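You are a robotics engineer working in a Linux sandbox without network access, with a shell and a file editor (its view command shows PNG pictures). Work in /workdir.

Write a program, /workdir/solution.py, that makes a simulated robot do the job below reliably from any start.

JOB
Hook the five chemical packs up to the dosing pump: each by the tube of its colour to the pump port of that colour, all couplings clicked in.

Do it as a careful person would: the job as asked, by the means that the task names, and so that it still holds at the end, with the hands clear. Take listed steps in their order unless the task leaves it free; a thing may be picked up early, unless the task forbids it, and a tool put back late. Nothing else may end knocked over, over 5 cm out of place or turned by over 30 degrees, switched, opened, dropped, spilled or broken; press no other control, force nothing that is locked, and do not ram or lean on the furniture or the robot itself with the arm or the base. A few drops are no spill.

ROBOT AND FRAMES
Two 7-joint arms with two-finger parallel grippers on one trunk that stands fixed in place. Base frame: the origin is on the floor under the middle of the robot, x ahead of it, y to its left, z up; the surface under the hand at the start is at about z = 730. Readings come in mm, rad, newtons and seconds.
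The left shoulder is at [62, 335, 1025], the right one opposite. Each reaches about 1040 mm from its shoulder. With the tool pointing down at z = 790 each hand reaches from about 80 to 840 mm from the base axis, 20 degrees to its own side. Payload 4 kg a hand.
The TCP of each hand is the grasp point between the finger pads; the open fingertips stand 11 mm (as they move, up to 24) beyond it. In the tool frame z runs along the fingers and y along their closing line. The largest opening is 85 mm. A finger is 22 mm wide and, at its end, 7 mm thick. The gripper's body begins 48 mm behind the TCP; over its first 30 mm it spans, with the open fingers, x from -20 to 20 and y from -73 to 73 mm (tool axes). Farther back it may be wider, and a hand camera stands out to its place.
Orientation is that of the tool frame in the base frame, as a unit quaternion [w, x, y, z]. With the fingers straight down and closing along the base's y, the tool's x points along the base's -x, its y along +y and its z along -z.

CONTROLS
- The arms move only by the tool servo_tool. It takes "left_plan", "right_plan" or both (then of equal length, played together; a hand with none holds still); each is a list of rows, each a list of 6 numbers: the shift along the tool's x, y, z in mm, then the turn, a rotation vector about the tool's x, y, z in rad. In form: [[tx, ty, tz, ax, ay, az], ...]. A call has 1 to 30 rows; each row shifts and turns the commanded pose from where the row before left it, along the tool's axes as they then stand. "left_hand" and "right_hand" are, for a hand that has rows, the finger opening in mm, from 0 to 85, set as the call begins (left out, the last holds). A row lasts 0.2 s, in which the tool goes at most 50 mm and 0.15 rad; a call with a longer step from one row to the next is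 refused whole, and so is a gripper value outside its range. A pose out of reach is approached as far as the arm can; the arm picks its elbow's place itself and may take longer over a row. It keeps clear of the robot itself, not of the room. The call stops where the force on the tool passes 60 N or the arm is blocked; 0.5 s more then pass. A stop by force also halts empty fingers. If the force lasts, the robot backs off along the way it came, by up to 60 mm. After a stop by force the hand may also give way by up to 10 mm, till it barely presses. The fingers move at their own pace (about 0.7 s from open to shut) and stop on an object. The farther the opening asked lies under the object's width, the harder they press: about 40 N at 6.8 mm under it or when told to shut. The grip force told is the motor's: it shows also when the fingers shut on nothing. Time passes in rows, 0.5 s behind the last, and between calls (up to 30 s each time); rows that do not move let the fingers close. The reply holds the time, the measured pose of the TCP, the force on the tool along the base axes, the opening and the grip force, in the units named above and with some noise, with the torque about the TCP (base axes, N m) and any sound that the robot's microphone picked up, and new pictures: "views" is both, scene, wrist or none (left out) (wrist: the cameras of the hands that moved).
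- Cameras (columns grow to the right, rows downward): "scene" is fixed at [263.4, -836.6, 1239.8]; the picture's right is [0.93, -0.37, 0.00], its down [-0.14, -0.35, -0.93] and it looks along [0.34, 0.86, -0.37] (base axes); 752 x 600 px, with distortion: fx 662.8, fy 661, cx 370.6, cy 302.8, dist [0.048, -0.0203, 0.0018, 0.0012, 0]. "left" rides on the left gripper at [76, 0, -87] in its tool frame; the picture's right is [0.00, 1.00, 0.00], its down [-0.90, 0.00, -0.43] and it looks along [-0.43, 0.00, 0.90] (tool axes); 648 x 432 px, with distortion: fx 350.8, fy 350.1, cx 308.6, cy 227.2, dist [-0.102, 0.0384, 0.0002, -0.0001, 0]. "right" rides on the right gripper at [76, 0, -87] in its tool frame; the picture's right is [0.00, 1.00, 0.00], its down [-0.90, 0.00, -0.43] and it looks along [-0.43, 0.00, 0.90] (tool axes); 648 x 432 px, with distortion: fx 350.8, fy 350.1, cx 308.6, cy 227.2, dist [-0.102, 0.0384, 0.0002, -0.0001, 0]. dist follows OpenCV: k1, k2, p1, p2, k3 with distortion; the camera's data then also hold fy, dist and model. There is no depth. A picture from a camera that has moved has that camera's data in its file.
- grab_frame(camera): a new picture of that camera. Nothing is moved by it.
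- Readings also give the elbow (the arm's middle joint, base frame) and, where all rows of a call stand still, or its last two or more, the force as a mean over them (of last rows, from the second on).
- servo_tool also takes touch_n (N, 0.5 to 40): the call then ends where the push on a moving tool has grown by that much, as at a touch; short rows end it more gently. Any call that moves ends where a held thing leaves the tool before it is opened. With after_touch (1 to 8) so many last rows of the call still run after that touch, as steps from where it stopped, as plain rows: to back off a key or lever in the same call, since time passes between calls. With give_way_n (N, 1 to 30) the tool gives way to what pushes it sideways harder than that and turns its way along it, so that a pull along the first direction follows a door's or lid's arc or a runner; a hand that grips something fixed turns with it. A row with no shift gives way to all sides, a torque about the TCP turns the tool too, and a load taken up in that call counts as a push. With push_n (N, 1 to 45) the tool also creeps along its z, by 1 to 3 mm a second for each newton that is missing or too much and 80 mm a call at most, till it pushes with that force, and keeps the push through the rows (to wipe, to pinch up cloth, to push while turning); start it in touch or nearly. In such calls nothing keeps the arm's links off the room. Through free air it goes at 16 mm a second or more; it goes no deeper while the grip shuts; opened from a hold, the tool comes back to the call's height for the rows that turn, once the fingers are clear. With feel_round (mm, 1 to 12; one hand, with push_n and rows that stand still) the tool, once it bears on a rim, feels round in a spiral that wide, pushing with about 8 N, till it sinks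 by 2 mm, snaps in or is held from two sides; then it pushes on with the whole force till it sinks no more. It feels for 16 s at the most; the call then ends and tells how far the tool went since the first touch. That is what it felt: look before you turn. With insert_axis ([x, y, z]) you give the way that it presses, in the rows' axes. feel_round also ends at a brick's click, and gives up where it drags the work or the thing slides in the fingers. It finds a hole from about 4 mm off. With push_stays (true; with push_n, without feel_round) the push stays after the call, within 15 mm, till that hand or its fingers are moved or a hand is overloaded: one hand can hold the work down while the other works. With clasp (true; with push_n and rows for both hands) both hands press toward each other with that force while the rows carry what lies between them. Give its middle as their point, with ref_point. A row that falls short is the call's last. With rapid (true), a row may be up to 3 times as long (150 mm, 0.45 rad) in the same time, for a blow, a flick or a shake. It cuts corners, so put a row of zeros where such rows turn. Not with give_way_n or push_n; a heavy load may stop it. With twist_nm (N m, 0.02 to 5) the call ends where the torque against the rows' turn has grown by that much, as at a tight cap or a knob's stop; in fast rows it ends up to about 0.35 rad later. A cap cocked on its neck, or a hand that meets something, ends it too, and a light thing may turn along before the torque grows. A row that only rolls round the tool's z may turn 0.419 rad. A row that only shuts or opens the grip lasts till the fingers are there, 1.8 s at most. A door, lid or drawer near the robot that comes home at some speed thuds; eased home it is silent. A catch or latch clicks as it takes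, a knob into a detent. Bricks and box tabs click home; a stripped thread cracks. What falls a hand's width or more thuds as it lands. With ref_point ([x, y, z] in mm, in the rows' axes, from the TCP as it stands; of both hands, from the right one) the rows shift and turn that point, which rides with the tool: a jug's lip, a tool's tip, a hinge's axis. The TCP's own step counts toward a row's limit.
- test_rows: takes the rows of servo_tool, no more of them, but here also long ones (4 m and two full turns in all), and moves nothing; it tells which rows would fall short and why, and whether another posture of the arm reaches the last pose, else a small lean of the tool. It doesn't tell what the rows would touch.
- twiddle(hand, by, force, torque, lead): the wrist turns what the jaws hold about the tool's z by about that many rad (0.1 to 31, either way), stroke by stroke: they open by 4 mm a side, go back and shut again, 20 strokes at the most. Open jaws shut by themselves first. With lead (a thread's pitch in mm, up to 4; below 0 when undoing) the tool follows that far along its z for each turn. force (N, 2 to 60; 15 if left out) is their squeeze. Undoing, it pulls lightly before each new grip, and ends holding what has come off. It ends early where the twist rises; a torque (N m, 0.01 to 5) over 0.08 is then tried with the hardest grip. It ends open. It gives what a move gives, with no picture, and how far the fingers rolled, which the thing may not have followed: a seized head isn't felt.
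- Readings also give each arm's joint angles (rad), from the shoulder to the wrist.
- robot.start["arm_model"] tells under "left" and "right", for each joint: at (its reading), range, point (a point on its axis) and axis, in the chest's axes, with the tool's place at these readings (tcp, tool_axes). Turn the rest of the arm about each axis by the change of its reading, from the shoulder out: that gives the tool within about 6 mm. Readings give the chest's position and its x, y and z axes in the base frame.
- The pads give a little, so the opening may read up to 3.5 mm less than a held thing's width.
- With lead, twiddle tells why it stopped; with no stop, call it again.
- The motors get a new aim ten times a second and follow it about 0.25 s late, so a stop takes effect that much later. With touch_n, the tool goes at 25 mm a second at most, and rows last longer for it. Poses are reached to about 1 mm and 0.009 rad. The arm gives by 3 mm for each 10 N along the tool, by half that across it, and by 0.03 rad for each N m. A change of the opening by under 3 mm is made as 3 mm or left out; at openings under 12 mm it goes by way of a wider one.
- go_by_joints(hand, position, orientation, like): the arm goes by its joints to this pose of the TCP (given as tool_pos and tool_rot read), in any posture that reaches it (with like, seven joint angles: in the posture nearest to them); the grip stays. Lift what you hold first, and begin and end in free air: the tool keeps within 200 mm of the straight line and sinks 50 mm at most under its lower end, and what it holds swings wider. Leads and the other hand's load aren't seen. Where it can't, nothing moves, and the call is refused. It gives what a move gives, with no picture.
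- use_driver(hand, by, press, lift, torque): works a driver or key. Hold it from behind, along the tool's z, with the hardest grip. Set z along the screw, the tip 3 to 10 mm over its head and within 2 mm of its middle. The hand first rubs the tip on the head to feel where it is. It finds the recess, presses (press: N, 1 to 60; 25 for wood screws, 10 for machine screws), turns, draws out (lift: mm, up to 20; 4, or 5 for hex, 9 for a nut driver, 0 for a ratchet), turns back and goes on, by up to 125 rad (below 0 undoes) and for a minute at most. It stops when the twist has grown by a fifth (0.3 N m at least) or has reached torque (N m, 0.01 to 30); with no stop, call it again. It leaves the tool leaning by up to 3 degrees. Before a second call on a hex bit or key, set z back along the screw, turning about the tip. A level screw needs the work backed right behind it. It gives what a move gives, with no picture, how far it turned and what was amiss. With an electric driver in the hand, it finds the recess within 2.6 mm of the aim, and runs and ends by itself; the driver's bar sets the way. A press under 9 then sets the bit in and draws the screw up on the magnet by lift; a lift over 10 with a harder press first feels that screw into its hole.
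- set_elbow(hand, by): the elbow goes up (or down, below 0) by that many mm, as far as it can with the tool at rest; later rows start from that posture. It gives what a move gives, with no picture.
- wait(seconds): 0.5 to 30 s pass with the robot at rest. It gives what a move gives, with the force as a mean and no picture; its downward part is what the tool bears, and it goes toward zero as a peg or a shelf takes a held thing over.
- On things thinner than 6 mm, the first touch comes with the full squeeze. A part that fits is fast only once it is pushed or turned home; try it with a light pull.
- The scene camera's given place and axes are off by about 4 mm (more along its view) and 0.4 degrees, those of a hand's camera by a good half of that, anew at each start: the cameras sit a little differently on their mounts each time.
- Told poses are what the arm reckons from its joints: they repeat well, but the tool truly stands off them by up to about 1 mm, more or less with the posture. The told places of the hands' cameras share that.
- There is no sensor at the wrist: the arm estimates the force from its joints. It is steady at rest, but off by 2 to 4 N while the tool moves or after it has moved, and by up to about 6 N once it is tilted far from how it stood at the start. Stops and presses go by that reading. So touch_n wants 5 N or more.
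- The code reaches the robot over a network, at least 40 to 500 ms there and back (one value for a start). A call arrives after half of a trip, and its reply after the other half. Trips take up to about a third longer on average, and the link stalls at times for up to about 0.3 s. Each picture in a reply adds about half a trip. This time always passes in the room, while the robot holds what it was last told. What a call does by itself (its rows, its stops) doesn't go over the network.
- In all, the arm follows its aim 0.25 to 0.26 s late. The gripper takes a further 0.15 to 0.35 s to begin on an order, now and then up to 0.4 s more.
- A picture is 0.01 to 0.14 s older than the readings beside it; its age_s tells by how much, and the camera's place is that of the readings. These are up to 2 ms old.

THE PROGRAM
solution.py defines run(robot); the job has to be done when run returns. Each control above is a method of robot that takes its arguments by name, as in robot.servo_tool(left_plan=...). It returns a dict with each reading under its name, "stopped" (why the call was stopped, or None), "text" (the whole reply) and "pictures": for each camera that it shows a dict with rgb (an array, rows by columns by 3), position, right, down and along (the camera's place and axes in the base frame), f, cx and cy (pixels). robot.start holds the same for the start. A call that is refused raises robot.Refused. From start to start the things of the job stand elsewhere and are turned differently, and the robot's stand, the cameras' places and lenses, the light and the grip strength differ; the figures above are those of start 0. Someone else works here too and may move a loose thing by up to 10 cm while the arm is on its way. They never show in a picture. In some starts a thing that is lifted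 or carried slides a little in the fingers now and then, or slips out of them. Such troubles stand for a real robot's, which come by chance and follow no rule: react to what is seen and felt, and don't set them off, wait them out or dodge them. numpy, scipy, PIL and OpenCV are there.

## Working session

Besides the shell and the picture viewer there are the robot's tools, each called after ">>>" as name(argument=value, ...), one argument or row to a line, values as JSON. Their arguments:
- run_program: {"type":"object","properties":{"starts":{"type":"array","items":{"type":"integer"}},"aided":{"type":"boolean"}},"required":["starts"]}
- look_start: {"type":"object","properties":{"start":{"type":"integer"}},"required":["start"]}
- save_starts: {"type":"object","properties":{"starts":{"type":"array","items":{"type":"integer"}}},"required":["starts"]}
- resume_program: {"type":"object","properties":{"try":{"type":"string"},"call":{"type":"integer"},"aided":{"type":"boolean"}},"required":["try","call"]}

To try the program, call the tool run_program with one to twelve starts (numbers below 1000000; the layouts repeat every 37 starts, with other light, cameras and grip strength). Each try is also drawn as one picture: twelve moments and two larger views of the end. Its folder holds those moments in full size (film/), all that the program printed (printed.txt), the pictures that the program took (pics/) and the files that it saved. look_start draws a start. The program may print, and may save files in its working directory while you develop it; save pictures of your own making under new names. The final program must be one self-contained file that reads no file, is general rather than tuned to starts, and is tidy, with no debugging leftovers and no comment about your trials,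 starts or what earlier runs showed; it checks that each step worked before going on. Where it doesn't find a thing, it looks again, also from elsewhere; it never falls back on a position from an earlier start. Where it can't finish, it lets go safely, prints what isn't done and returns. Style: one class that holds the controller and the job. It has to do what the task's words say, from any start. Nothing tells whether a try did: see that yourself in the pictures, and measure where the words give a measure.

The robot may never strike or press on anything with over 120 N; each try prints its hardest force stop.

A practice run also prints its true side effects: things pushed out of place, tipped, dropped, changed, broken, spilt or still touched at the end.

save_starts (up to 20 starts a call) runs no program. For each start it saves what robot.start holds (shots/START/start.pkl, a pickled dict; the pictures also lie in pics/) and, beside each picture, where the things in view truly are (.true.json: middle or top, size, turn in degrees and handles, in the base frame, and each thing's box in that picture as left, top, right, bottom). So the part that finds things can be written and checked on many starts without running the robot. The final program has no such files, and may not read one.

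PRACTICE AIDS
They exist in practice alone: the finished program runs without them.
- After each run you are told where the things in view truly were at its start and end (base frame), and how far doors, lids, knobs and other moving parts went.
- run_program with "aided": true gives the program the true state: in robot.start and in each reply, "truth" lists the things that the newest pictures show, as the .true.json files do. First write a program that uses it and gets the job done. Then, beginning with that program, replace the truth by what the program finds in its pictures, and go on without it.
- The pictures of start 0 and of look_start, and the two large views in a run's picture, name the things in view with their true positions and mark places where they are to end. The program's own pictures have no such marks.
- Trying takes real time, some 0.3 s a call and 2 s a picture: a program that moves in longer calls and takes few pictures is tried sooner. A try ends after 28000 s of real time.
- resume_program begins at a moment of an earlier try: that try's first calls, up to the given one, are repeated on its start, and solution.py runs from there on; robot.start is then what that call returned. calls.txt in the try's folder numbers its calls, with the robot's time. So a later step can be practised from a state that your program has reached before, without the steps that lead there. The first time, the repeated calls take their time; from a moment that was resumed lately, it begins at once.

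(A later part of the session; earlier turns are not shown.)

View /workdir/v/m0.png

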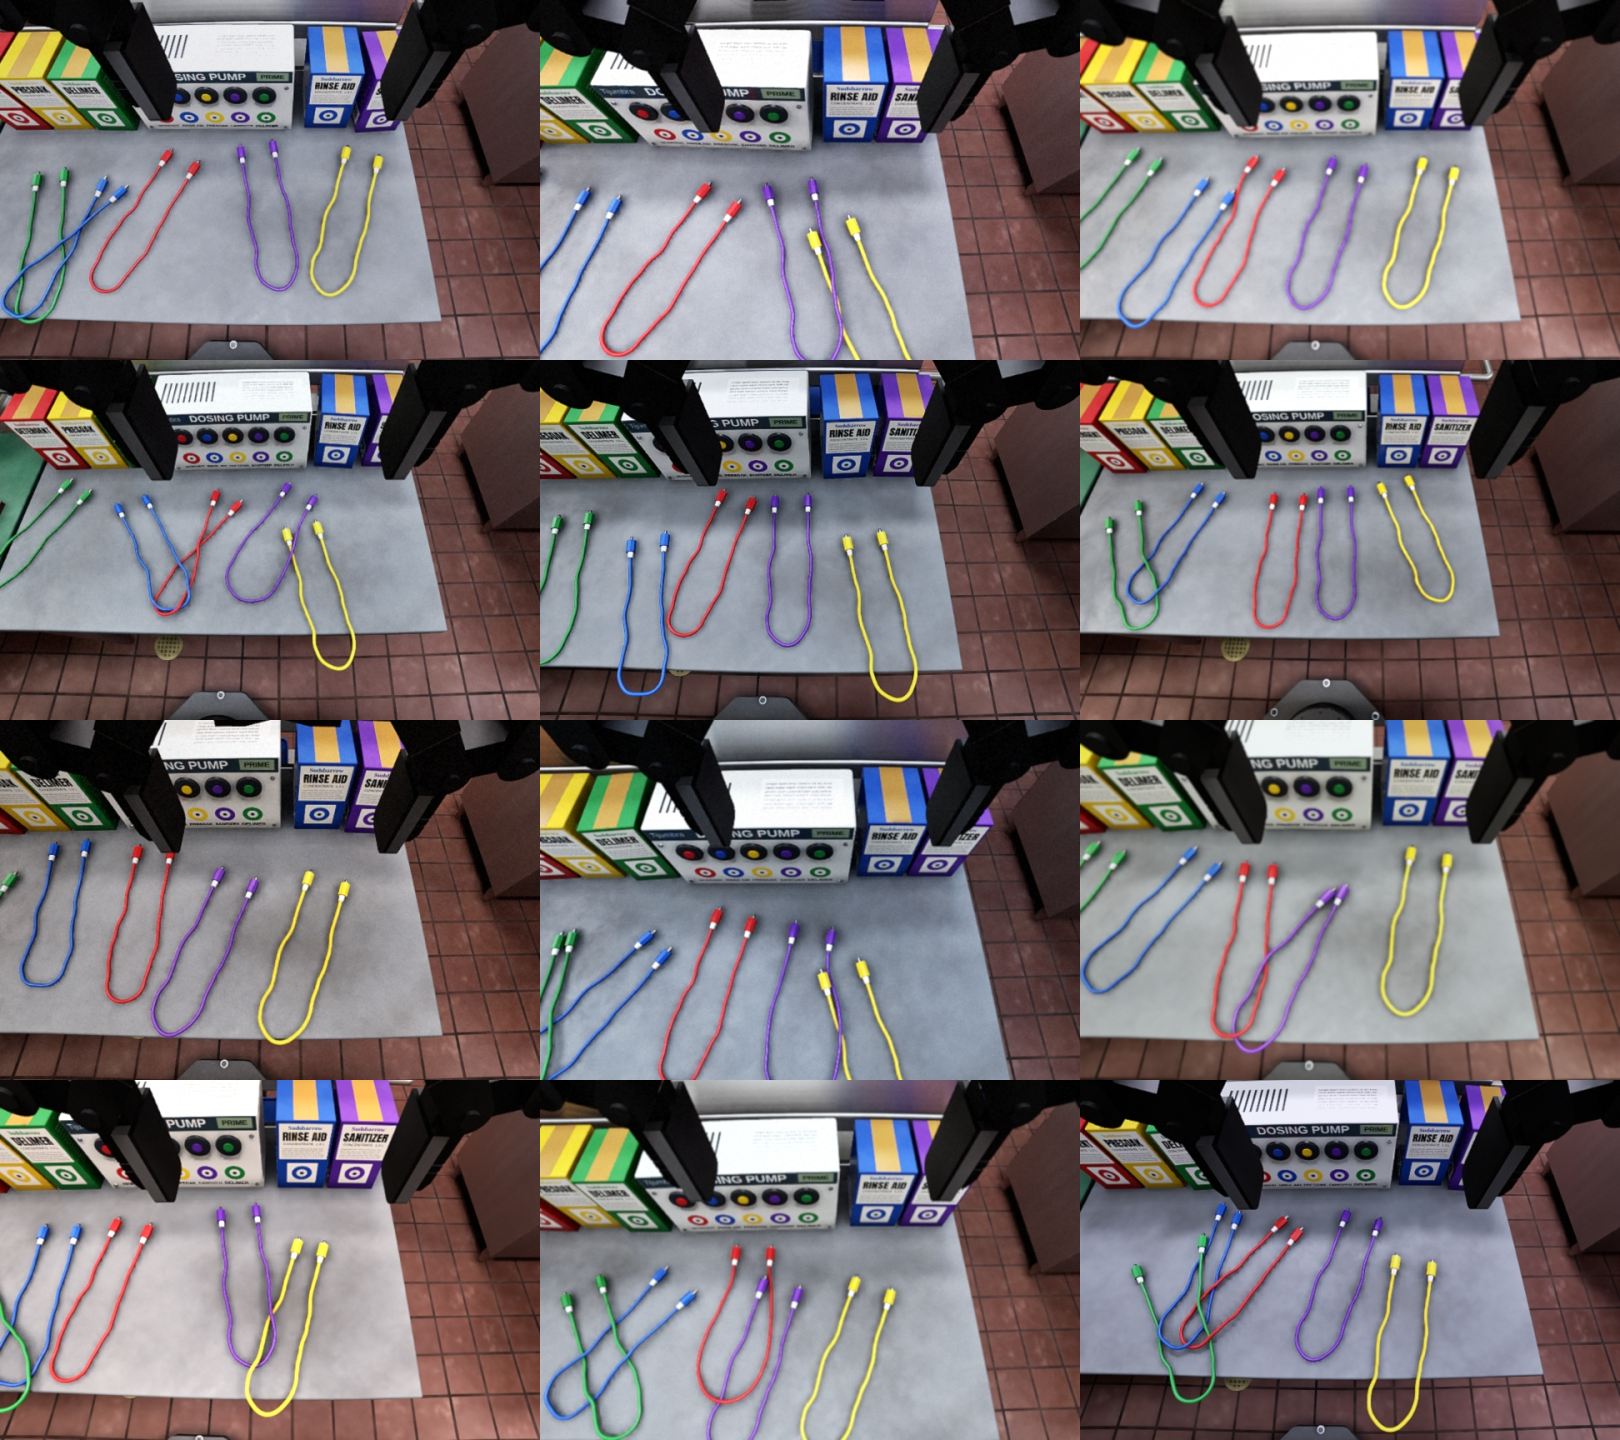

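View /workdir/v/m1.png

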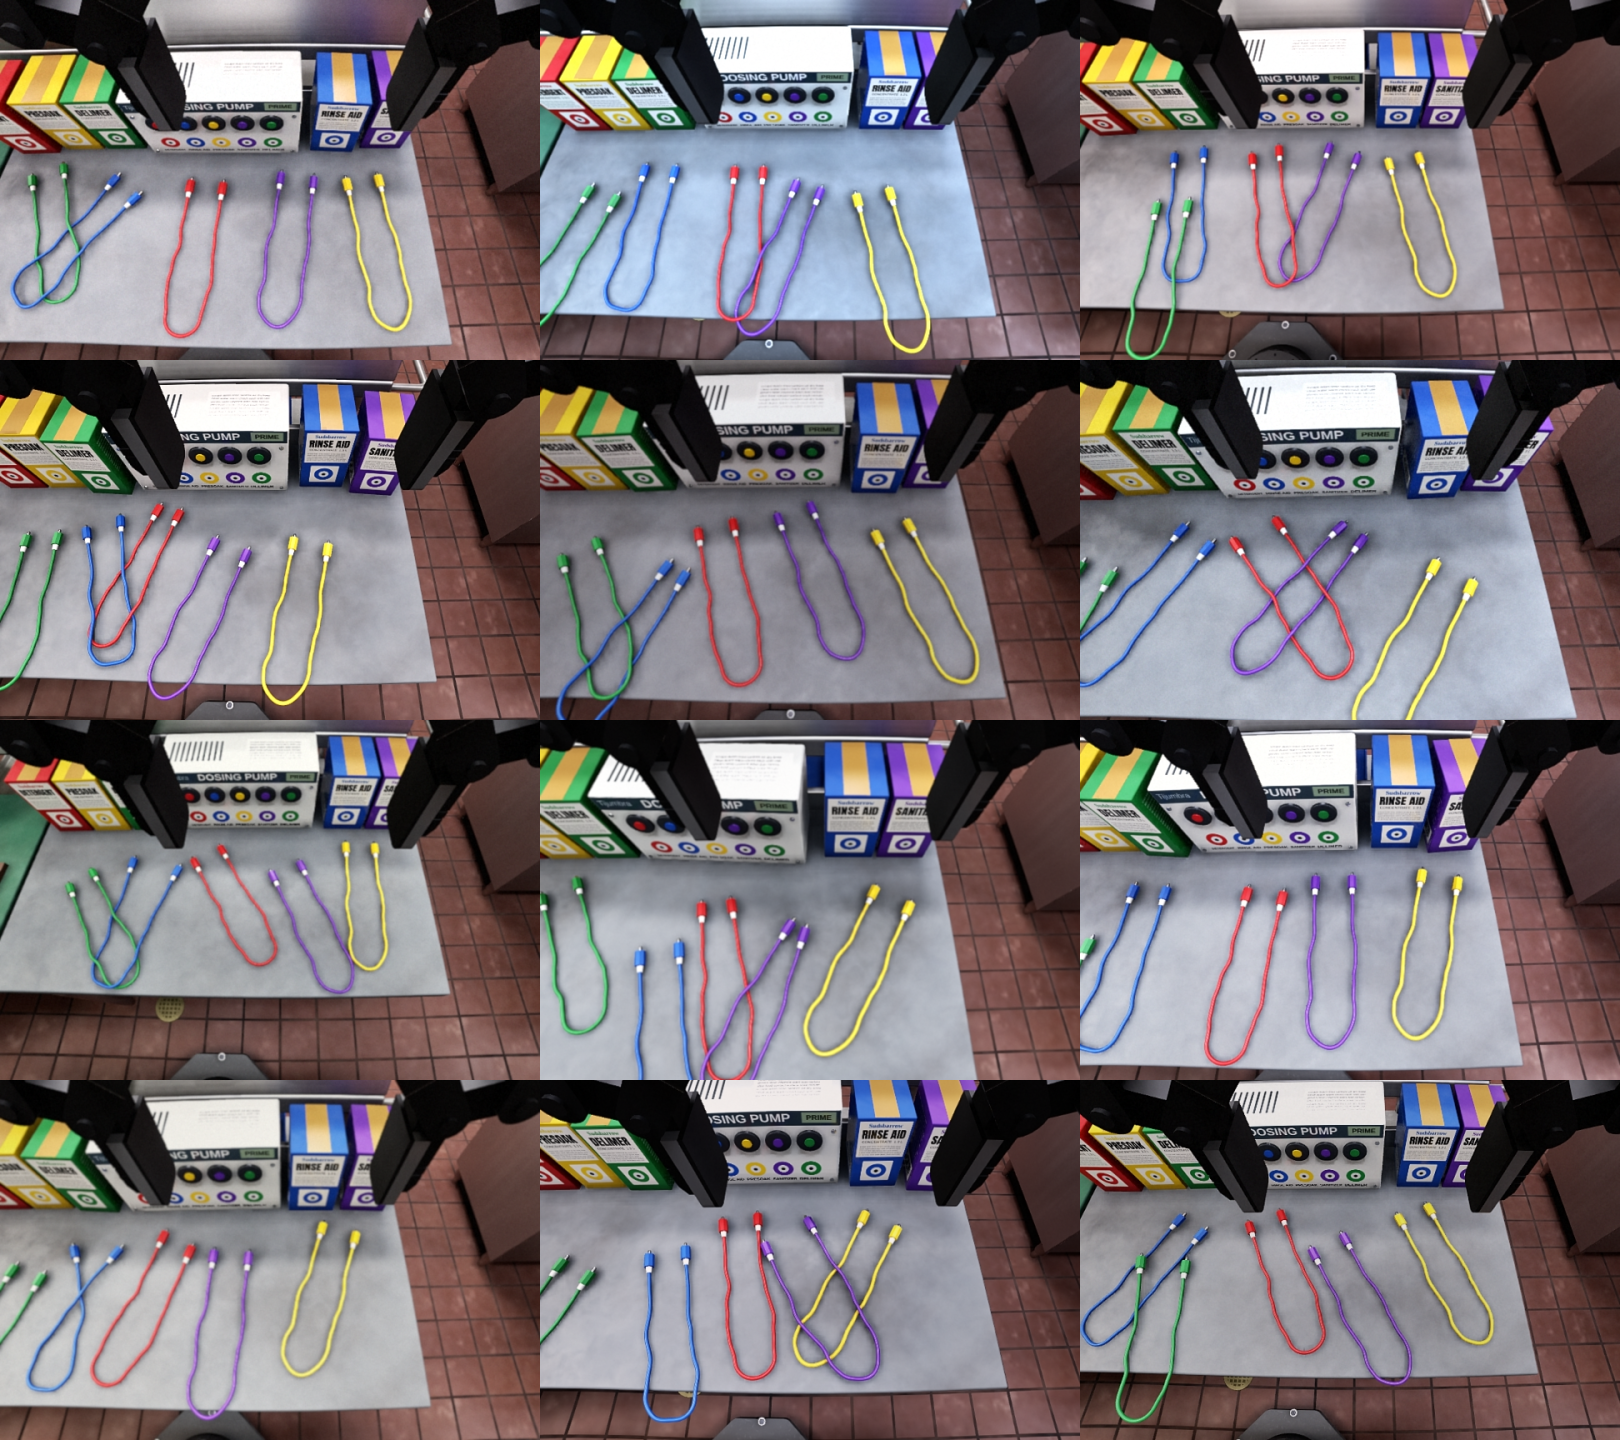

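```bash
cd /workdir; python3 - <<'E'
import json,pickle,collections
import numpy as np
for s in range(37):
    T={}
    for c in ['scene','right','left']:
        for t in json.load(open(f'/workdir/shots/{s}/pics/000_{c}.true.json'))['things']:
            T[(t['name'],tuple(t['centre']))]=t
    print(s,' '.join(f"{t['name'][0]}({t['centre'][0]:.0f},{t['centre'][1]:.0f},{t['centre'][2]-730:.0f};{(t['yaw'])%180-90:.0f}{'' if t['tilt']==90 else '/'+str(t['tilt'])})" for t in T.values() if 'coupling' in t['name']))
E
```

```text
0 r(685,40,7;-33) r(650,-13,7;-33) y(634,-296,7;-34) y(589,-339,7;-36) g(614,305,7;34) g(650,252,7;34) b(582,151,7;32) b(616,97,7;32) p(639,-99,7;45) p(665,-169,8;3/95)
1 r(615,47,7;-25) r(588,-11,7;-25) y(622,-305,7;-18) y(601,-366,7;-18) g(562,302,7;11) g(572,248,7;14) b(552,164,8;-13/95) b(539,124,7;-39) p(623,-101,7;11) p(635,-164,7;11)
2 r(537,-125,7;-30) r(505,-180,7;-30) y(456,-312,7;20) y(478,-373,7;19) g(572,263,7;-9) g(561,200,7;-9) b(523,89,7;-13) b(508,27,7;-13) p(533,-235,7;18) p(544,-309,7;11)
3 r(607,39,7;-27) r(578,-18,7;-27) y(602,-295,7;-20) y(581,-355,7;-20) g(625,302,7;-23) g(601,243,7;-23) b(558,132,7;-25) b(531,74,7;-25) p(603,-119,7;-16) p(586,-181,7;-16)
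4 r(650,-95,8;-11) r(624,-142,9;-39/97) y(558,-249,7;14) y(573,-311,7;14) g(687,257,7;-29) g(656,201,7;-29) b(621,112,7;34) b(641,53,8;35) p(670,-247,7;-30) p(637,-302,7;-30)
5 r(633,-17,7;-15) r(615,-79,7;-15) y(532,-263,7;9) y(543,-326,7;9) g(573,307,7;9) g(583,244,7;9) b(525,138,7;12) b(538,75,7;8) p(619,-125,7;2) p(621,-189,7;2)
6 r(597,48,7;-2) r(594,-16,7;-2) y(623,-184,7;18) y(643,-245,7;18) g(538,402,7;22) g(581,349,8;23/88) b(626,224,7;-22) b(601,168,7;-23) p(611,-53,7;3) p(614,-117,7;3)
7 r(627,66,7;-1) r(626,2,7;-1) y(573,-248,7;-19) y(552,-309,7;-19) g(585,360,7;-14) g(570,298,7;-14) b(634,236,7;7) b(642,172,7;7) p(579,-92,7;-19) p(558,-152,7;-19)
8 r(553,124,7;-14) r(538,62,7;-14) y(445,-65,7;16) y(462,-127,7;16) g(503,405,7;1) g(508,382,8;4/89) b(513,244,7;-42) b(481,206,7;-34) p(528,-13,7;-11) p(515,-76,7;-11)
9 r(587,16,7;0) r(583,-35,7;2) y(618,-273,7;-13) y(603,-335,7;-13) g(634,323,7;-19) g(614,262,7;-19) b(621,126,7;-32) b(588,71,7;-32) p(537,-130,8;-40/89) p(543,-155,7;-25)
10 r(647,18,7;-11) r(634,-44,7;-11) y(606,-310,7;-17) y(599,-353,7;-16) g(552,258,7;34) g(562,238,8;41/89) b(631,155,7;2) b(632,90,7;2) p(667,-175,7;9) p(676,-239,7;9)
11 r(574,-14,7;-1) r(573,-78,7;-1) y(515,-228,7;-21) y(492,-288,7;-21) g(480,283,8;32) g(515,229,9;32/86) b(532,121,7;-34) b(489,61,8;-41/87) p(513,-68,7;-16) p(496,-130,7;-16)
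12 r(642,4,7;-38) r(616,-29,8;-32) y(560,-209,7;-12) y(547,-272,7;-12) g(540,257,7;34) g(599,145,12;10/85) b(672,127,7;-7) b(652,91,7;-8) p(655,-119,7;-18) p(635,-180,7;-18)
13 r(547,-32,7;-4) r(542,-95,7;-4) y(550,-337,7;7) y(558,-400,7;7) g(556,304,7;24) g(582,243,8;23/87) b(559,128,7;-31) b(521,76,8;-40/89) p(564,-207,7;-8) p(555,-271,7;-8)
14 r(578,-27,7;2) r(578,-84,7;1) y(523,-264,7;11) y(535,-327,7;11) g(536,264,7;-16) g(519,203,7;-16) b(583,159,7;-3) b(580,95,7;-3) p(550,-147,8;-19/89) p(536,-193,7;-20)
15 r(555,-70,7;13) r(574,-124,8;10) y(543,-350,7;12) y(557,-413,7;12) g(448,107,7;3) g(453,44,8;2/88) b(558,101,7;11) b(570,38,7;11) p(580,-227,7;-14) p(555,-284,7;-19)
16 r(624,55,7;-19) r(613,12,7;-17) y(555,-211,7;-11) y(542,-273,7;-11) g(557,310,7;4) g(562,246,7;4) b(573,188,7;22) b(598,125,8;17/87) p(553,-64,7;-20) p(531,-124,7;-20)
17 r(583,104,7;17) r(602,43,7;17) y(577,-213,7;21) y(600,-273,7;21) g(529,346,7;31) g(563,292,7;34) b(520,152,8;-28/87) b(503,118,7;-23) p(612,-38,7;22) p(636,-98,7;22)
18 r(523,17,8;39/87) r(562,-50,8;37/91) y(486,-305,7;-31) y(453,-359,7;-31) g(478,284,7;-15) g(462,222,7;-15) b(549,122,7;-31) b(517,67,7;-31) p(554,-152,9;-40/86) p(531,-188,7;-34)
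19 r(639,-47,7;31) r(671,-102,7;30) y(678,-371,7;-2) y(676,-435,7;-2) g(578,218,7;32) g(614,175,8;39/87) b(640,93,7;-6) b(619,-9,8;-19) p(606,-214,7;23) p(632,-273,7;23)
20 r(527,31,7;11) r(535,-20,7;16) y(560,-259,7;-28) y(531,-316,7;-28) g(543,330,7;31) g(576,275,7;31) b(443,119,7;13) b(458,56,7;13) p(498,-117,8;-30/88) p(485,-142,7;-16)
21 r(537,-8,7;-7) r(529,-71,7;-7) y(571,-314,7;-14) y(555,-376,7;-14) g(449,318,7;-7) g(442,255,7;-7) b(543,208,7;-3) b(539,144,7;-3) p(558,-128,7;1) p(560,-192,7;1)
22 r(562,-35,7;-17) r(531,-90,7;-16) y(578,-335,7;-18) y(558,-396,7;-18) g(493,248,7;-16) g(475,186,7;-16) b(530,133,9;23/96) b(529,51,8;-31/91) p(521,-135,7;-4) p(516,-199,7;-4)
23 r(588,-44,7;11) r(600,-105,7;7) y(603,-292,7;-26) y(572,-346,7;-29) g(514,240,7;-22) g(490,181,7;-22) b(521,77,7;13) b(536,15,7;13) p(542,-126,7;25) p(591,-198,8;27/87)
24 r(584,-40,7;24) r(610,-98,7;24) y(600,-328,7;23) y(625,-387,7;23) g(508,157,13;13) g(502,71,7;5) b(603,112,7;-31) b(570,58,7;-31) p(528,-167,7;28) p(558,-224,7;28)
25 r(529,81,7;26) r(557,24,7;26) y(509,-125,7;29) y(539,-181,7;29) g(561,390,7;24) g(587,332,7;24) b(520,246,7;25) b(547,188,7;25) p(573,-30,7;13) p(587,-92,7;13)
26 r(677,147,7;-12) r(663,84,7;-12) y(594,-163,7;24) y(620,-221,7;24) g(651,437,7;-22) g(627,378,7;-22) b(695,322,7;-5) b(689,258,7;-5) p(653,-1,7;18) p(672,-62,7;18)
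27 r(576,11,8;5/87) r(575,-46,7;5) y(627,-230,7;-13) y(612,-293,7;-13) g(589,307,7;28) g(619,250,7;28) b(609,133,7;21) b(625,72,7;25) p(591,-134,7;-14) p(590,-156,7;-4)
28 r(588,68,7;21) r(608,21,8;24/87) y(595,-268,7;29) y(627,-324,7;29) g(479,274,7;36) g(516,222,7;36) b(612,180,7;-15) b(596,118,7;-15) p(631,-53,7;-10) p(630,-107,7;-6)
29 r(592,25,7;-19) r(574,-19,7;-14) y(538,-290,7;32) y(573,-344,7;32) g(508,302,7;-12) g(495,239,7;-12) b(530,164,7;16) b(539,146,8;35/88) p(595,-151,7;-6) p(588,-215,7;-6)
30 r(528,107,7;13) r(543,44,7;13) y(575,-193,7;-4) y(575,-257,7;-2) g(516,420,7;22) g(540,361,7;22) b(502,272,7;26) b(531,215,7;26) p(469,-13,8;27/96) p(465,-110,7;-30)
31 r(557,17,7;27) r(582,-46,7;27) y(569,-308,7;8) y(578,-372,7;8) g(493,299,7;20) g(507,248,7;25) b(554,164,7;16) b(572,98,7;17) p(507,-86,13;-5/89) p(455,-224,7;-35)
32 r(550,44,7;-31) r(517,-11,7;-31) y(479,-217,7;5) y(485,-281,7;5) g(516,391,7;-14) g(501,329,7;-14) b(534,196,7;-16) b(515,135,7;-16) p(554,-100,7;-36) p(516,-152,7;-36)
33 r(562,-75,7;6) r(580,-135,7;6) y(618,-331,7;-21) y(596,-391,7;-21) g(547,252,7;10) g(558,189,7;10) b(512,38,7;13) b(527,-24,7;13) p(557,-239,7;-19) p(543,-281,7;-19)
34 r(557,94,7;29) r(580,41,7;28) y(551,-249,7;36) y(589,-301,7;36) g(551,367,7;8) g(560,304,7;8) b(512,176,7;-24) b(487,117,7;-24) p(533,-126,8;-17/85) p(538,-102,8;11/91)
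35 r(545,59,7;30) r(570,11,7;27) y(459,-249,7;-41) y(461,-270,7;-26) g(493,322,8;20/87) g(511,259,9;12/89) b(567,189,7;-40) b(498,124,8;-46/89) p(505,-89,8;-6/86) p(519,-131,7;0)
36 r(540,6,7;-24) r(514,-53,7;-24) y(547,-253,7;4) y(551,-317,7;4) g(502,341,7;32) g(544,236,7;12) b(467,116,8;-58/88) b(426,88,8;-57/87) p(544,-138,7;-21) p(521,-198,7;-21)
```

```bash
mkdir -p /workdir/dev; cd /workdir; cat > dev/base.py <<'E'
import math, pickle
import numpy as np, cv2
from scipy.spatial.transform import Rotation as Rot

def qR(q):
    return Rot.from_quat([q[1],q[2],q[3],q[0]]).as_matrix()
def Rq(R):
    q=Rot.from_matrix(R).as_quat(); return [float(q[3]),float(q[0]),float(q[1]),float(q[2])]
def attitude(yaw,tilt,roll=0.0):
    base=np.array([[-1.,0,0],[0,1,0],[0,0,-1]])
    return Rot.from_euler('xyz',[roll,0,yaw]).as_matrix()@Rot.from_euler('y',-tilt).as_matrix()@base
D=math.radians
class B:
    def __init__(s,robot):
        s.r=robot; s.st=robot.start; s.log=[]
    def pose(s,h):
        return np.array(s.st[h+'_tool_pos'],float), qR(s.st[h+'_tool_rot'])
    def rows(s,h,way,step=45,turn=0.13):
        p,R=s.pose(h); out=[]
        for q,Q in way:
            q=np.array(q,float)
            rv=Rot.from_matrix(R.T@Q).as_rotvec()
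            n=max(1,int(math.ceil(max(np.linalg.norm(q-p)/step,np.linalg.norm(rv)/turn))))
            d=(q-p)/n; dR=Rot.from_rotvec(rv/n).as_matrix()
            for i in range(n):
                out.append([*map(float,R.T@d),*map(float,rv/n)]); R=R@dR
            p=q
        return out
    def go(s,h,way,step=45,turn=0.13,hand=None,tail=0,**k):
        rows=s.rows(h,way,step,turn)+[[0]*6]*tail
        for i in range(0,len(rows),30):
            a={h+'_plan':rows[i:i+30]}
            if hand is not None: a[h+'_hand']=hand
            s.st=s.r.servo_tool(**a,**k)
            if s.st['stopped']: break
        s.show(h,way[-1])
        return s.st
    def show(s,h,goal=None):
        p,R=s.pose(h)
        e=''
        if goal is not None: e=f"err {np.round(p-goal[0],1)} {np.round(np.degrees(Rot.from_matrix(R@goal[1].T).as_rotvec()),2)}"
        print(f"t{s.st['time_s']:.1f} {h[0]} {p} {e} F{s.st[h+'_contact_force']} w{s.st[h+'_gripper_width']} g{s.st[h+'_gripper_force']} {s.st['stopped'] or ''} {[ (k,v) for k,v in s.st.items() if 'sound' in k or 'heard' in k] or ''}")
    def grip(s,h,w,n=4):
        s.st=s.r.servo_tool(**{h+'_plan':[[0]*6]*n,h+'_hand':w}); s.show(h)
    def pic(s,c,tag=''):
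        o=s.r.grab_frame(camera=c)
        p=o['pictures'][c]
        s.log.append(dict(cam=c,tag=tag,pic=p,st={k:v for k,v in s.st.items() if k not in('pictures',)},truth=o.get('truth')))
        return p
    def save(s):
        pickle.dump(s.log,open('log.pkl','wb'))
E
cat > dev/e1.py <<'E'
def run(robot):
    s=B(robot); h='right'
    try:
        print(robot.start.keys())
        c=np.array([603.,-119,737.5]); yaw=D(-16)
        s.go(h,[((560,-100,880),attitude(0,D(20)))]); s.pic(h)
        print(s.st['text']); 
        s.go(h,[((640,-40,830),attitude(0,D(30)))]); s.pic(h)
        s.go(h,[((660,-40,790),attitude(0,D(30)))]); s.pic(h)
        s.go(h,[((660,-270,790),attitude(0,D(30)))]); s.pic(h)
        s.go(h,[((600,-120,820),attitude(0,0))]); s.pic(h)
        s.go(h,[((603,-119,775),attitude(yaw,0))]); s.pic(h)
        s.go(h,[((603,-119,775),attitude(yaw+D(90),0))]); s.pic(h)
        s.go(h,[((603,-119,775),attitude(yaw+D(90),D(25)))]); s.pic(h)
        s.go(h,[((603,-119,800),attitude(yaw,D(25)))]); 
        s.grip(h,30); s.pic(h)
        s.grip(h,15); s.pic(h)
        s.go(h,[((540,-230,800),attitude(0,0)),((540,-230,765),attitude(0,0))]); 
        s.go(h,[((540,-230,740),attitude(0,0))],step=1,touch_n=6); print(s.st['text'])
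        s.go(h,[((540,-230,800),attitude(0,0))]); 
    finally:
        s.save()
E
cat dev/base.py dev/e1.py > solution.py
```

```text
(no output)
```

>>> run_program(
  starts=[3],
  aided=true,
)

```text
start 3: the program ran to its end; ended at 36 s after 24 calls; force stops 0; side effects: none; picture: runs/003_start3/film.png
truly, at the start (base frame, mm): red tube middle [455.0, 53.0, 733.0]; red coupling middle [607.0, 39.0, 737.0], turned 63.0 degrees; red coupling middle [578.0, -18.0, 737.0], turned 63.0 degrees; yellow tube middle [455.0, -276.0, 733.0]; yellow coupling middle [602.0, -295.0, 737.0], turned 70.0 degrees; yellow coupling middle [581.0, -355.0, 737.0], turned 70.0 degrees; green tube middle [479.0, 328.0, 733.0]; green coupling middle [625.0, 302.0, 737.0], turned 67.0 degrees; green coupling middle [601.0, 243.0, 737.0], turned 67.0 degrees; blue tube middle [414.0, 165.0, 733.0]; blue coupling middle [558.0, 132.0, 737.0], turned 65.0 degrees; blue coupling middle [531.0, 74.0, 737.0], turned 65.0 degrees; purple tube middle [455.0, -110.0, 733.0]; purple coupling middle [603.0, -119.0, 737.0], turned 74.0 degrees; purple coupling middle [586.0, -181.0, 737.0], turned 74.0 degrees; delimer pack middle [742.0, 170.0, 810.0], turned -90.0 degrees
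truly, at the end (base frame, mm): red tube middle [455.0, 53.0, 733.0]; red coupling middle [607.0, 39.0, 737.0], turned 63.0 degrees; red coupling middle [578.0, -18.0, 737.0], turned 63.0 degrees; yellow tube middle [455.0, -276.0, 733.0]; yellow coupling middle [602.0, -295.0, 737.0], turned 70.0 degrees; yellow coupling middle [581.0, -355.0, 737.0], turned 70.0 degrees; green tube middle [479.0, 328.0, 733.0]; green coupling middle [625.0, 302.0, 737.0], turned 67.0 degrees; green coupling middle [601.0, 243.0, 737.0], turned 67.0 degrees; blue tube middle [414.0, 165.0, 733.0]; blue coupling middle [558.0, 132.0, 737.0], turned 65.0 degrees; blue coupling middle [531.0, 74.0, 737.0], turned 65.0 degrees; purple tube middle [455.0, -110.0, 733.0]; purple coupling middle [603.0, -119.0, 737.0], turned 74.0 degrees; purple coupling middle [586.0, -181.0, 737.0], turned 74.0 degrees; rinse aid pack middle [742.0, -270.0, 810.0], turned -90.0 degrees
 tool's z of: [6.283, -1.222]
chest position: [-0.0, -0.0, 1024.8]
chest axes: [[1.0, 0.0, 0.0], [0.0, 1.0, 0.0], [0.0, 0.0, 1.0]]
t4.1 r [639.5 -40.5 829.7] err [-0.5 -0.5 -0.3] [ 0.23 -0.02 -0.41] F[-1.3, 2.9, -1.9] w85.1 g0.0  
t5.6 r [656.7 -39.1 789.8] err [-3.3  0.9 -0.2] [-0.31 -0.16  0.27] F[-7.4, -0.1, 0.5] w85.5 g1.2  
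t8.0 r [ 663.6 -269.6  790. ] err [3.6 0.4 0. ] [ 0.46 -0.16  0.48] F[-0.3, 3.7, -0.2] w85.1 g0.0  
t11.4 r [ 602.2 -121.2  818.6] err [ 2.2 -1.2 -1.4] [ 0.    0.34 -0.46] F[-1.3, 0.7, -1.5] w85.1 g0.2  
t14.0 r [ 602.8 -118.7  776. ] err [-0.2  0.3  1. ] [-0.24 -0.08  0.26] F[0.6, -0.7, -1.1] w85.1 g0.0  
t18.2 r [ 603.1 -118.7  774.6] err [ 0.1  0.3 -0.4] [  0.07  -0.09 -12.92] F[-1.4, 1.6, 0.0] w85.1 g0.0  
t19.6 r [ 603.3 -119.3  774.9] err [ 0.3 -0.3 -0.1] [-22.37   9.3  -12.72] F[-0.6, 1.2, -0.2] w85.1 g0.0  
t23.0 r [ 602.4 -119.1  800.1] err [-0.6 -0.1  0.1] [-0.08 -0.54  0.1 ] F[-0.3, 1.3, -2.2] w85.1 g0.0  
t25.4 r [ 602.4 -119.1  800. ]  F[0.3, 3.0, -1.7] w30.0 g0.0  
t27.9 r [ 602.4 -119.1  800. ]  F[0.2, 2.9, -1.8] w15.2 g0.1  
t30.3 r [ 540.1 -230.2  764.6] err [ 0.1 -0.2 -0.4] [0. 0. 0.] F[0.6, 1.8, -1.7] w15.2 g0.1  
t34.2 r [ 540.3 -230.   754.2] err [ 0.3  0.  14.2] [ 0.    0.   -0.11] F[-1.0, 1.3, -1.4] w15.2 g0.1 stopped in row 15 (right hand): the force on the tool changed by as much as was asked; the commanded pose now lies on the row's line, as far along as the tool got 
time_s: 34.2
left_tool_pos: [418.6, 191.3, 1109.2]
left_tool_rot: [-0.001, 0.0, 1.0, 0.0]
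left_contact_force: [-0.9, 0.1, -1.3]
left_moment: [-0.14, -0.35, -0.1]
left_gripper_width: 85.1
left_gripper_force: 0.1
left_joint angles: [-0.152, 0.227, -0.665, 1.45, 0.138, 1.515, 2.632]
left_elbow: [148.1, 350.0, 1436.0]
right_tool_pos: [540.3, -230.0, 754.2]
right_tool_rot: [0.0, 0.001, 1.0, 0.0]
right_contact_force: [-1.0, 1.3, -1.4]
right_moment: [-0.31, 0.09, -0.12]
right_gripper_width: 15.2
right_gripper_force: 0.1
right_joint angles: [-0.452, 1.553, -1.632, 1.672, 1.548, 1.63, 1.92]
right_elbow: [432.8, -524.9, 1039.0]
right joints allow a turn about the tool's z of: [6.283, -1.047]
chest position: [-0.0, -0.0, 1024.8]
chest axes: [[1.0, 0.0, 0.0], [0.0, 1.0, 0.0], [0.0, 0.0, 1.0]]
stopped in row 15 (right hand): the force on the tool changed by as much as was asked; the commanded pose now lies on the row's line, as far along as the tool got
t35.5 r [ 539.3 -229.5  800.1] err [-0.7  0.5  0.1] [ 0.   -0.11  0.  ] F[0.2, 1.6, -1.4] w15.2 g0.1
```

```bash
cd /workdir; ls runs/003_start3 runs/003_start3/pics | head -60; head -12 runs/003_start3/printed.txt | cut -c1-600; cat runs/003_start3/calls.txt | head -8 | cut -c1-200
cat > dev/mont.py <<'E'
import sys,pickle,cv2,numpy as np
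def mont(ims,cols,out,scale=1.0):
    ims=[cv2.resize(i,None,fx=scale,fy=scale,interpolation=cv2.INTER_AREA if scale<1 else cv2.INTER_CUBIC) for i in ims]
    H=max(i.shape[0] for i in ims); W=max(i.shape[1] for i in ims)
    ims=[cv2.copyMakeBorder(i,0,H-i.shape[0],0,W-i.shape[1],0) for i in ims]
    while len(ims)%cols: ims.append(ims[0]*0)
    cv2.imwrite(out,np.vstack([np.hstack(ims[i:i+cols]) for i in range(0,len(ims),cols)]))
def up(e):
    im=np.ascontiguousarray(e['pic']['rgb'][:,:,::-1])
    return im if e['cam']=='scene' else np.ascontiguousarray(im[::-1,::-1])
if __name__=='__main__':
    L=pickle.load(open(sys.argv[1]+'/log.pkl','rb')); idx=eval(sys.argv[2]); cols=int(sys.argv[3]); sc=float(sys.argv[4])
    ims=[]
    for i in idx:
        im=up(L[i]).copy()
        if len(sys.argv)>5:
            x0,y0,x1,y1=eval(sys.argv[5]); im=im[y0:y1,x0:x1].copy()
        cv2.putText(im,f"{i} {L[i]['tag']}",(3,14),0,0.45,(255,0,255),1); ims.append(im)
    mont(ims,cols,'/workdir/v/a.png',sc)
E
python3 dev/mont.py runs/003_start3 "[0,1,2,3,5,7,8,9]" 2 1
```

```text
runs/003_start3:
calls.txt
film
film.png
log.pkl
pics
printed.txt
solution.py

runs/003_start3/pics:
000_left.json
000_left.png
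000_right.json
000_right.png
000_scene.json
000_scene.png
002_right.json
002_right.png
004_right.json
004_right.png
007_right.json
007_right.png
009_right.json
009_right.png
012_right.json
012_right.png
014_right.json
014_right.png
017_right.json
017_right.png
019_right.json
019_right.png
023_right.json
023_right.png
025_right.json
025_right.png
dict_keys(['stopped', 'text', 'time_s', 'left_tool_pos', 'left_tool_rot', 'left_contact_force', 'left_moment', 'left_gripper_width', 'left_gripper_force', 'left_joint angles', 'left_elbow', 'right_tool_pos', 'right_tool_rot', 'right_contact_force', 'right_moment', 'right_gripper_width', 'right_gripper_force', 'right_joint angles', 'right_elbow', 'chest position', 'chest axes', 'truth', 'pictures', 'arm_model'])
t2.3 r [560.6 -99.8 880.3] err [0.6 0.2 0.3] [-0.23  0.19 -0.04] F[-0.2, 1.8, 0.3] w85.1 g0.0  
time_s: 2.3
left_tool_pos: [418.5, 191.5, 1109.2]
left_tool_rot: [-0.001, 0.0, 1.0, 0.0]
left_contact_force: [-0.4, -0.4, 0.3]
left_moment: [-0.01, -0.13, 0.01]
left_gripper_width: 85.1
left_gripper_force: 0.1
left_joint angles: [-0.152, 0.225, -0.665, 1.45, 0.138, 1.515, 2.632]
left_elbow: [148.1, 350.1, 1435.9]
right_tool_pos: [560.6, -99.8, 880.3]
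1 2.3 s servo_tool
2 2.6 s grab_frame
3 4.1 s servo_tool
4 4.4 s grab_frame
5 5.6 s servo_tool
6 5.9 s grab_frame
7 8.0 s servo_tool
8 8.4 s grab_frame
```

View /workdir/v/a.png

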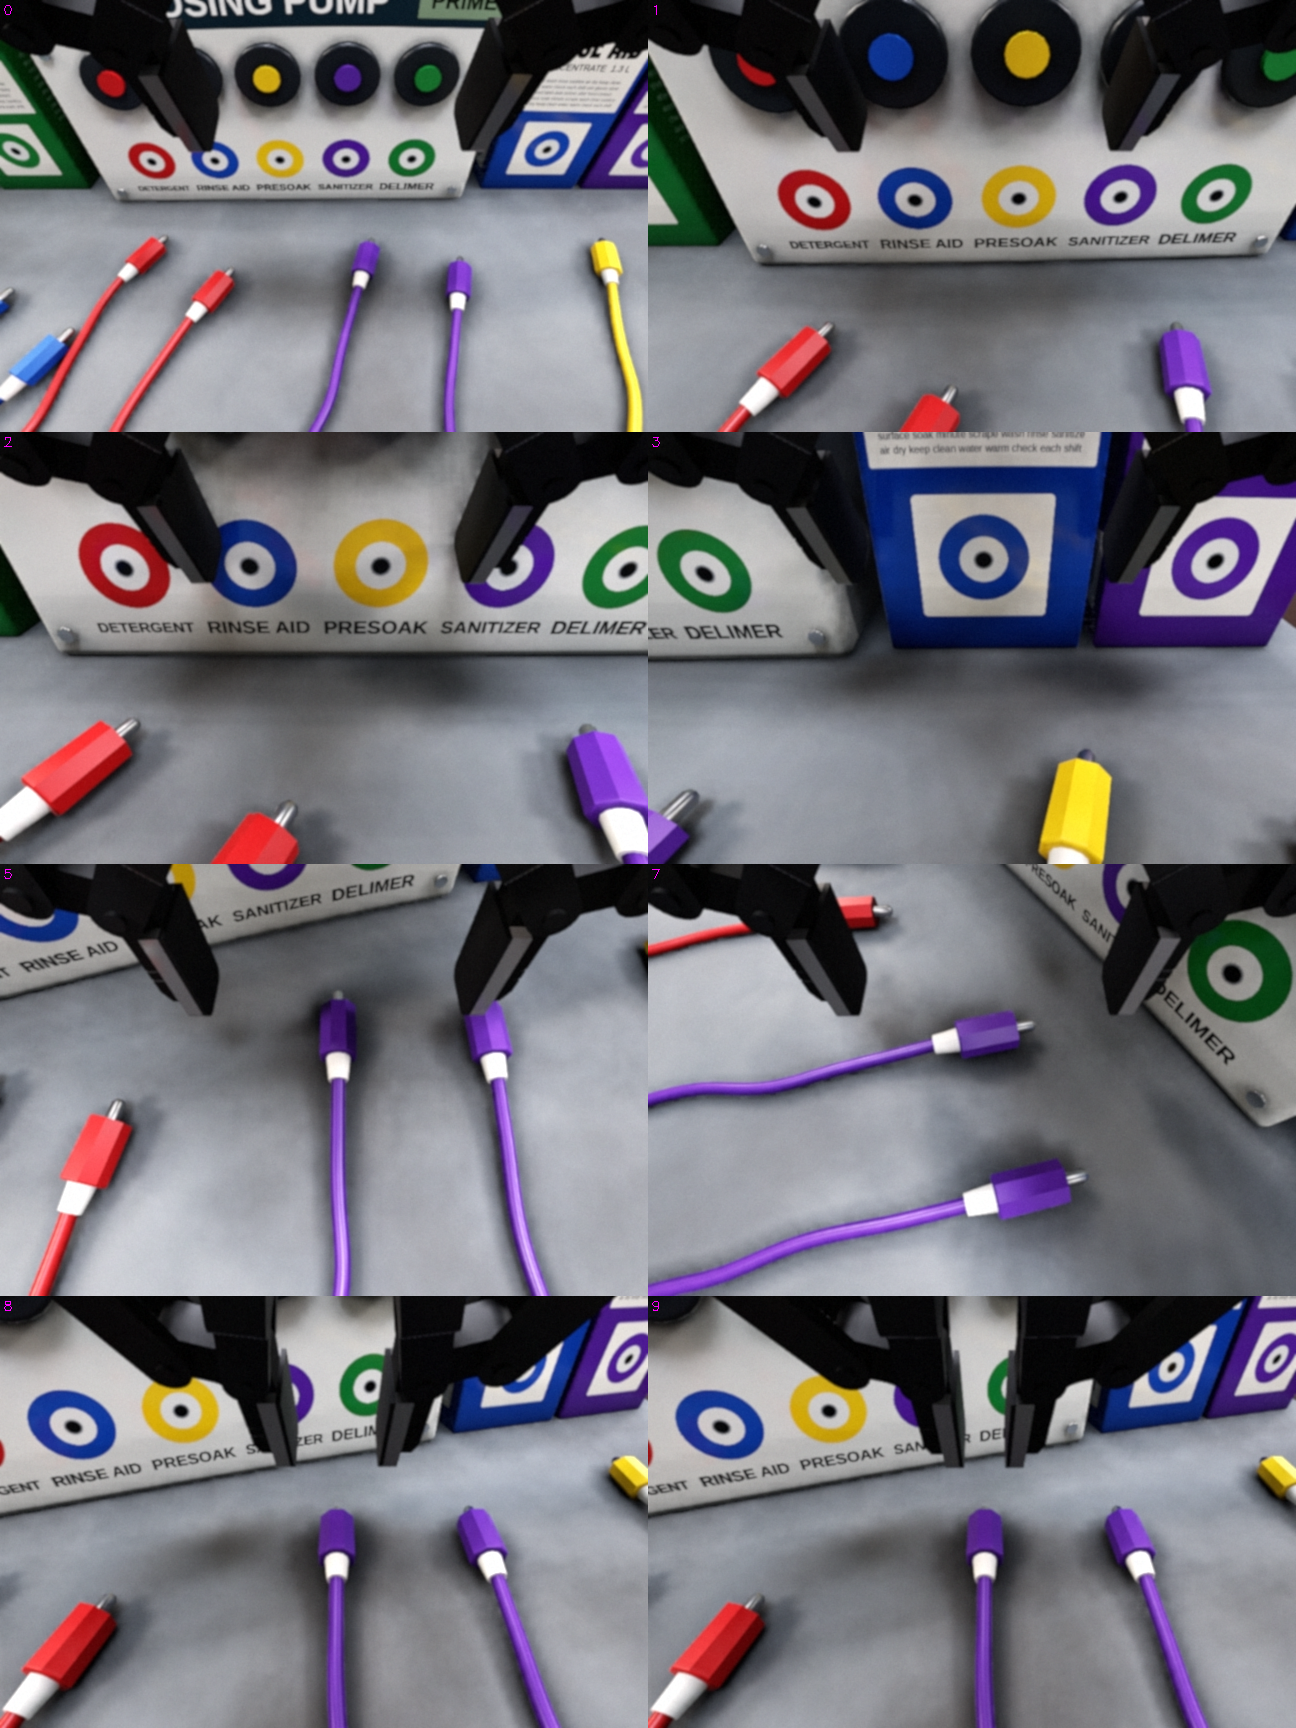

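```bash
cd /workdir; cat > dev/cam.py <<'E'
import numpy as np, cv2, pickle
class Cam:
    def __init__(s,p):
        s.p=np.array(p['position'],float); s.R=np.array([p['right'],p['down'],p['along']],float)
        u,_,vt=np.linalg.svd(s.R); s.R=u@vt
        s.K=np.array([[p['f'],0,p['cx']],[0,p['fy'],p['cy']],[0,0,1.]]); s.d=np.array(p['dist'],float); s.rgb=p['rgb']
    def proj(s,P):
        P=np.asarray(P,float); c=(P-s.p)@s.R.T; x=c[...,0]/c[...,2]; y=c[...,1]/c[...,2]
        r2=x*x+y*y; k1,k2,p1,p2,k3=s.d; f=1+r2*(k1+r2*(k2+r2*k3))
        u=x*f+2*p1*x*y+p2*(r2+2*x*x); v=y*f+p1*(r2+2*y*y)+2*p2*x*y
        return np.stack([u*s.K[0,0]+s.K[0,2],v*s.K[1,1]+s.K[1,2]],-1)
    def ray(s,uv):
        uv=np.asarray(uv,float)
        n=cv2.undistortPointsIter(uv.reshape(-1,1,2),s.K,s.d,None,None,(3,20,1e-8)).reshape(-1,2)
        d=np.c_[n,np.ones(len(n))]@s.R; return (d/np.linalg.norm(d,axis=1,keepdims=True)).reshape(uv.shape[:-1]+(3,))
    def warp(s,o,a,b,w,h,res):
        X,Y=np.meshgrid(np.arange(w)*res,np.arange(h)*res)
        uv=s.proj(np.array(o)+X[...,None]*np.array(a)+Y[...,None]*np.array(b)).astype(np.float32)
        return cv2.remap(s.rgb,uv[...,0],uv[...,1],cv2.INTER_CUBIC)
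def tri(cs,uvs):
    A=np.zeros((3,3));b=np.zeros(3)
    for c,uv in zip(cs,uvs):
        d=c.ray(uv); M=np.eye(3)-np.outer(d,d); A+=M;b+=M@c.p
    P=np.linalg.solve(A,b); return P,[np.round(c.proj(P)-uv,1) for c,uv in zip(cs,uvs)]
E
python3 - <<'E'
import sys; sys.path.insert(0,'dev')
from cam import *
L=pickle.load(open('runs/003_start3/log.pkl','rb'))
C=[Cam(e['pic']) for e in L]
def dark(i,x,y,r=7):
    x=647-x;y=431-y
    g=C[i].rgb.astype(float).mean(2)[y-r:y+r+1,x-r:x+r+1]; w=np.clip(np.percentile(g,80)*0.8-g,0,None)
    Y,X=np.mgrid[y-r:y+r+1,x-r:x+r+1]; return np.array([(w*X).sum(),(w*Y).sum()])/w.sum()
print('yellow',tri([C[0],C[1],C[2],C[8]],[dark(0,280,159,5),dark(1,370,198,8),dark(2,380,134,14),dark(8,181,115,11)]))
print('red',tri([C[0],C[1],C[2]],[dark(0,151,161,5),dark(1,166,201,8),dark(2,124,135,14)]))
print('green',tri([C[0],C[1],C[3]],[dark(0,412,158,5),dark(1,568,195,8),dark(3,56,142,14)]))
print('bluepack',tri([C[0],C[3]],[dark(0,547,149,4),dark(3,335,128,14)]))
print('knob',tri([C[0],C[1]],[np.array([647-266,431-78.]),np.array([647-375,431-55.])]))
for e in L[:4]: print([t for t in e['truth'] if 'pack' in t['name'] or 'pump' in t['name']])
a=C[2].warp([688,-20,805],[0,-1,0],[0,0,-1],500,800,0.1)
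b=C[7].warp([603-35*np.cos(.28),-119+35*np.sin(.28),737.5]+15*np.array([np.sin(.28),np.cos(.28),0]),[np.cos(.28),-np.sin(.28),0],[-np.sin(.28),-np.cos(.28),0],700,300,0.1)
c=C[5].warp([603-35*np.cos(.28),-119+35*np.sin(.28),737.5]+15*np.array([np.sin(.28),np.cos(.28),0]),[np.cos(.28),-np.sin(.28),0],[-np.sin(.28),-np.cos(.28),0],700,300,0.1)
im=np.zeros((800,1200,3),np.uint8); im[:,:500]=a; im[:300,500:]=b; im[300:600,500:]=c
for x in range(0,1200,50): im[::4,x]=255
for y in range(0,800,50): im[y,::4]=255
cv2.imwrite('v/a.png',im[:,:,::-1])
E
```

```text
yellow (array([673.9342582, -55.5285121, 773.4271333]), [array([-1.2,  1.2]), array([-0.9,  1.1]), array([-1.9, -0.7]), array([ 3.9, -2.9])])
red (array([668.63406495,  44.54653009, 775.31179506]), [array([0.2, 0.1]), array([-0.6, -0.1]), array([ 0.4, -0.2])])
green (array([ 675.16778776, -156.94066407,  773.59802654]), [array([-1.1,  1.2]), array([0.9, 1. ]), array([ 1.3, -3.7])])
bluepack (array([ 684.78481657, -268.53118689,  775.75353268]), [array([ 0.2, -0.4]), array([-0.3,  0.9])])
knob (array([668.77934274, -53.88513867, 841.00531263]), [array([0.3, 0.4]), array([-0.5, -0.7])])
[{'name': 'dosing pump', 'centre': [723.0, -55.0, 815.0], 'size': [300.0, 119.0, 170.0], 'yaw': -89.0, 'tilt': 0, 'foot_top_z': [730.0, 900.0]}]
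[{'name': 'dosing pump', 'centre': [723.0, -55.0, 815.0], 'size': [300.0, 119.0, 170.0], 'yaw': -89.0, 'tilt': 0, 'foot_top_z': [730.0, 900.0]}]
[{'name': 'dosing pump', 'centre': [724.0, -55.0, 815.0], 'size': [300.0, 119.0, 170.0], 'yaw': -90.0, 'tilt': 0, 'foot_top_z': [730.0, 900.0]}]
[{'name': 'rinse aid pack', 'centre': [742.0, -270.0, 810.0], 'size': [88.0, 112.0, 160.0], 'yaw': -90.0, 'tilt': 0, 'foot_top_z': [730.0, 890.0]}]
```

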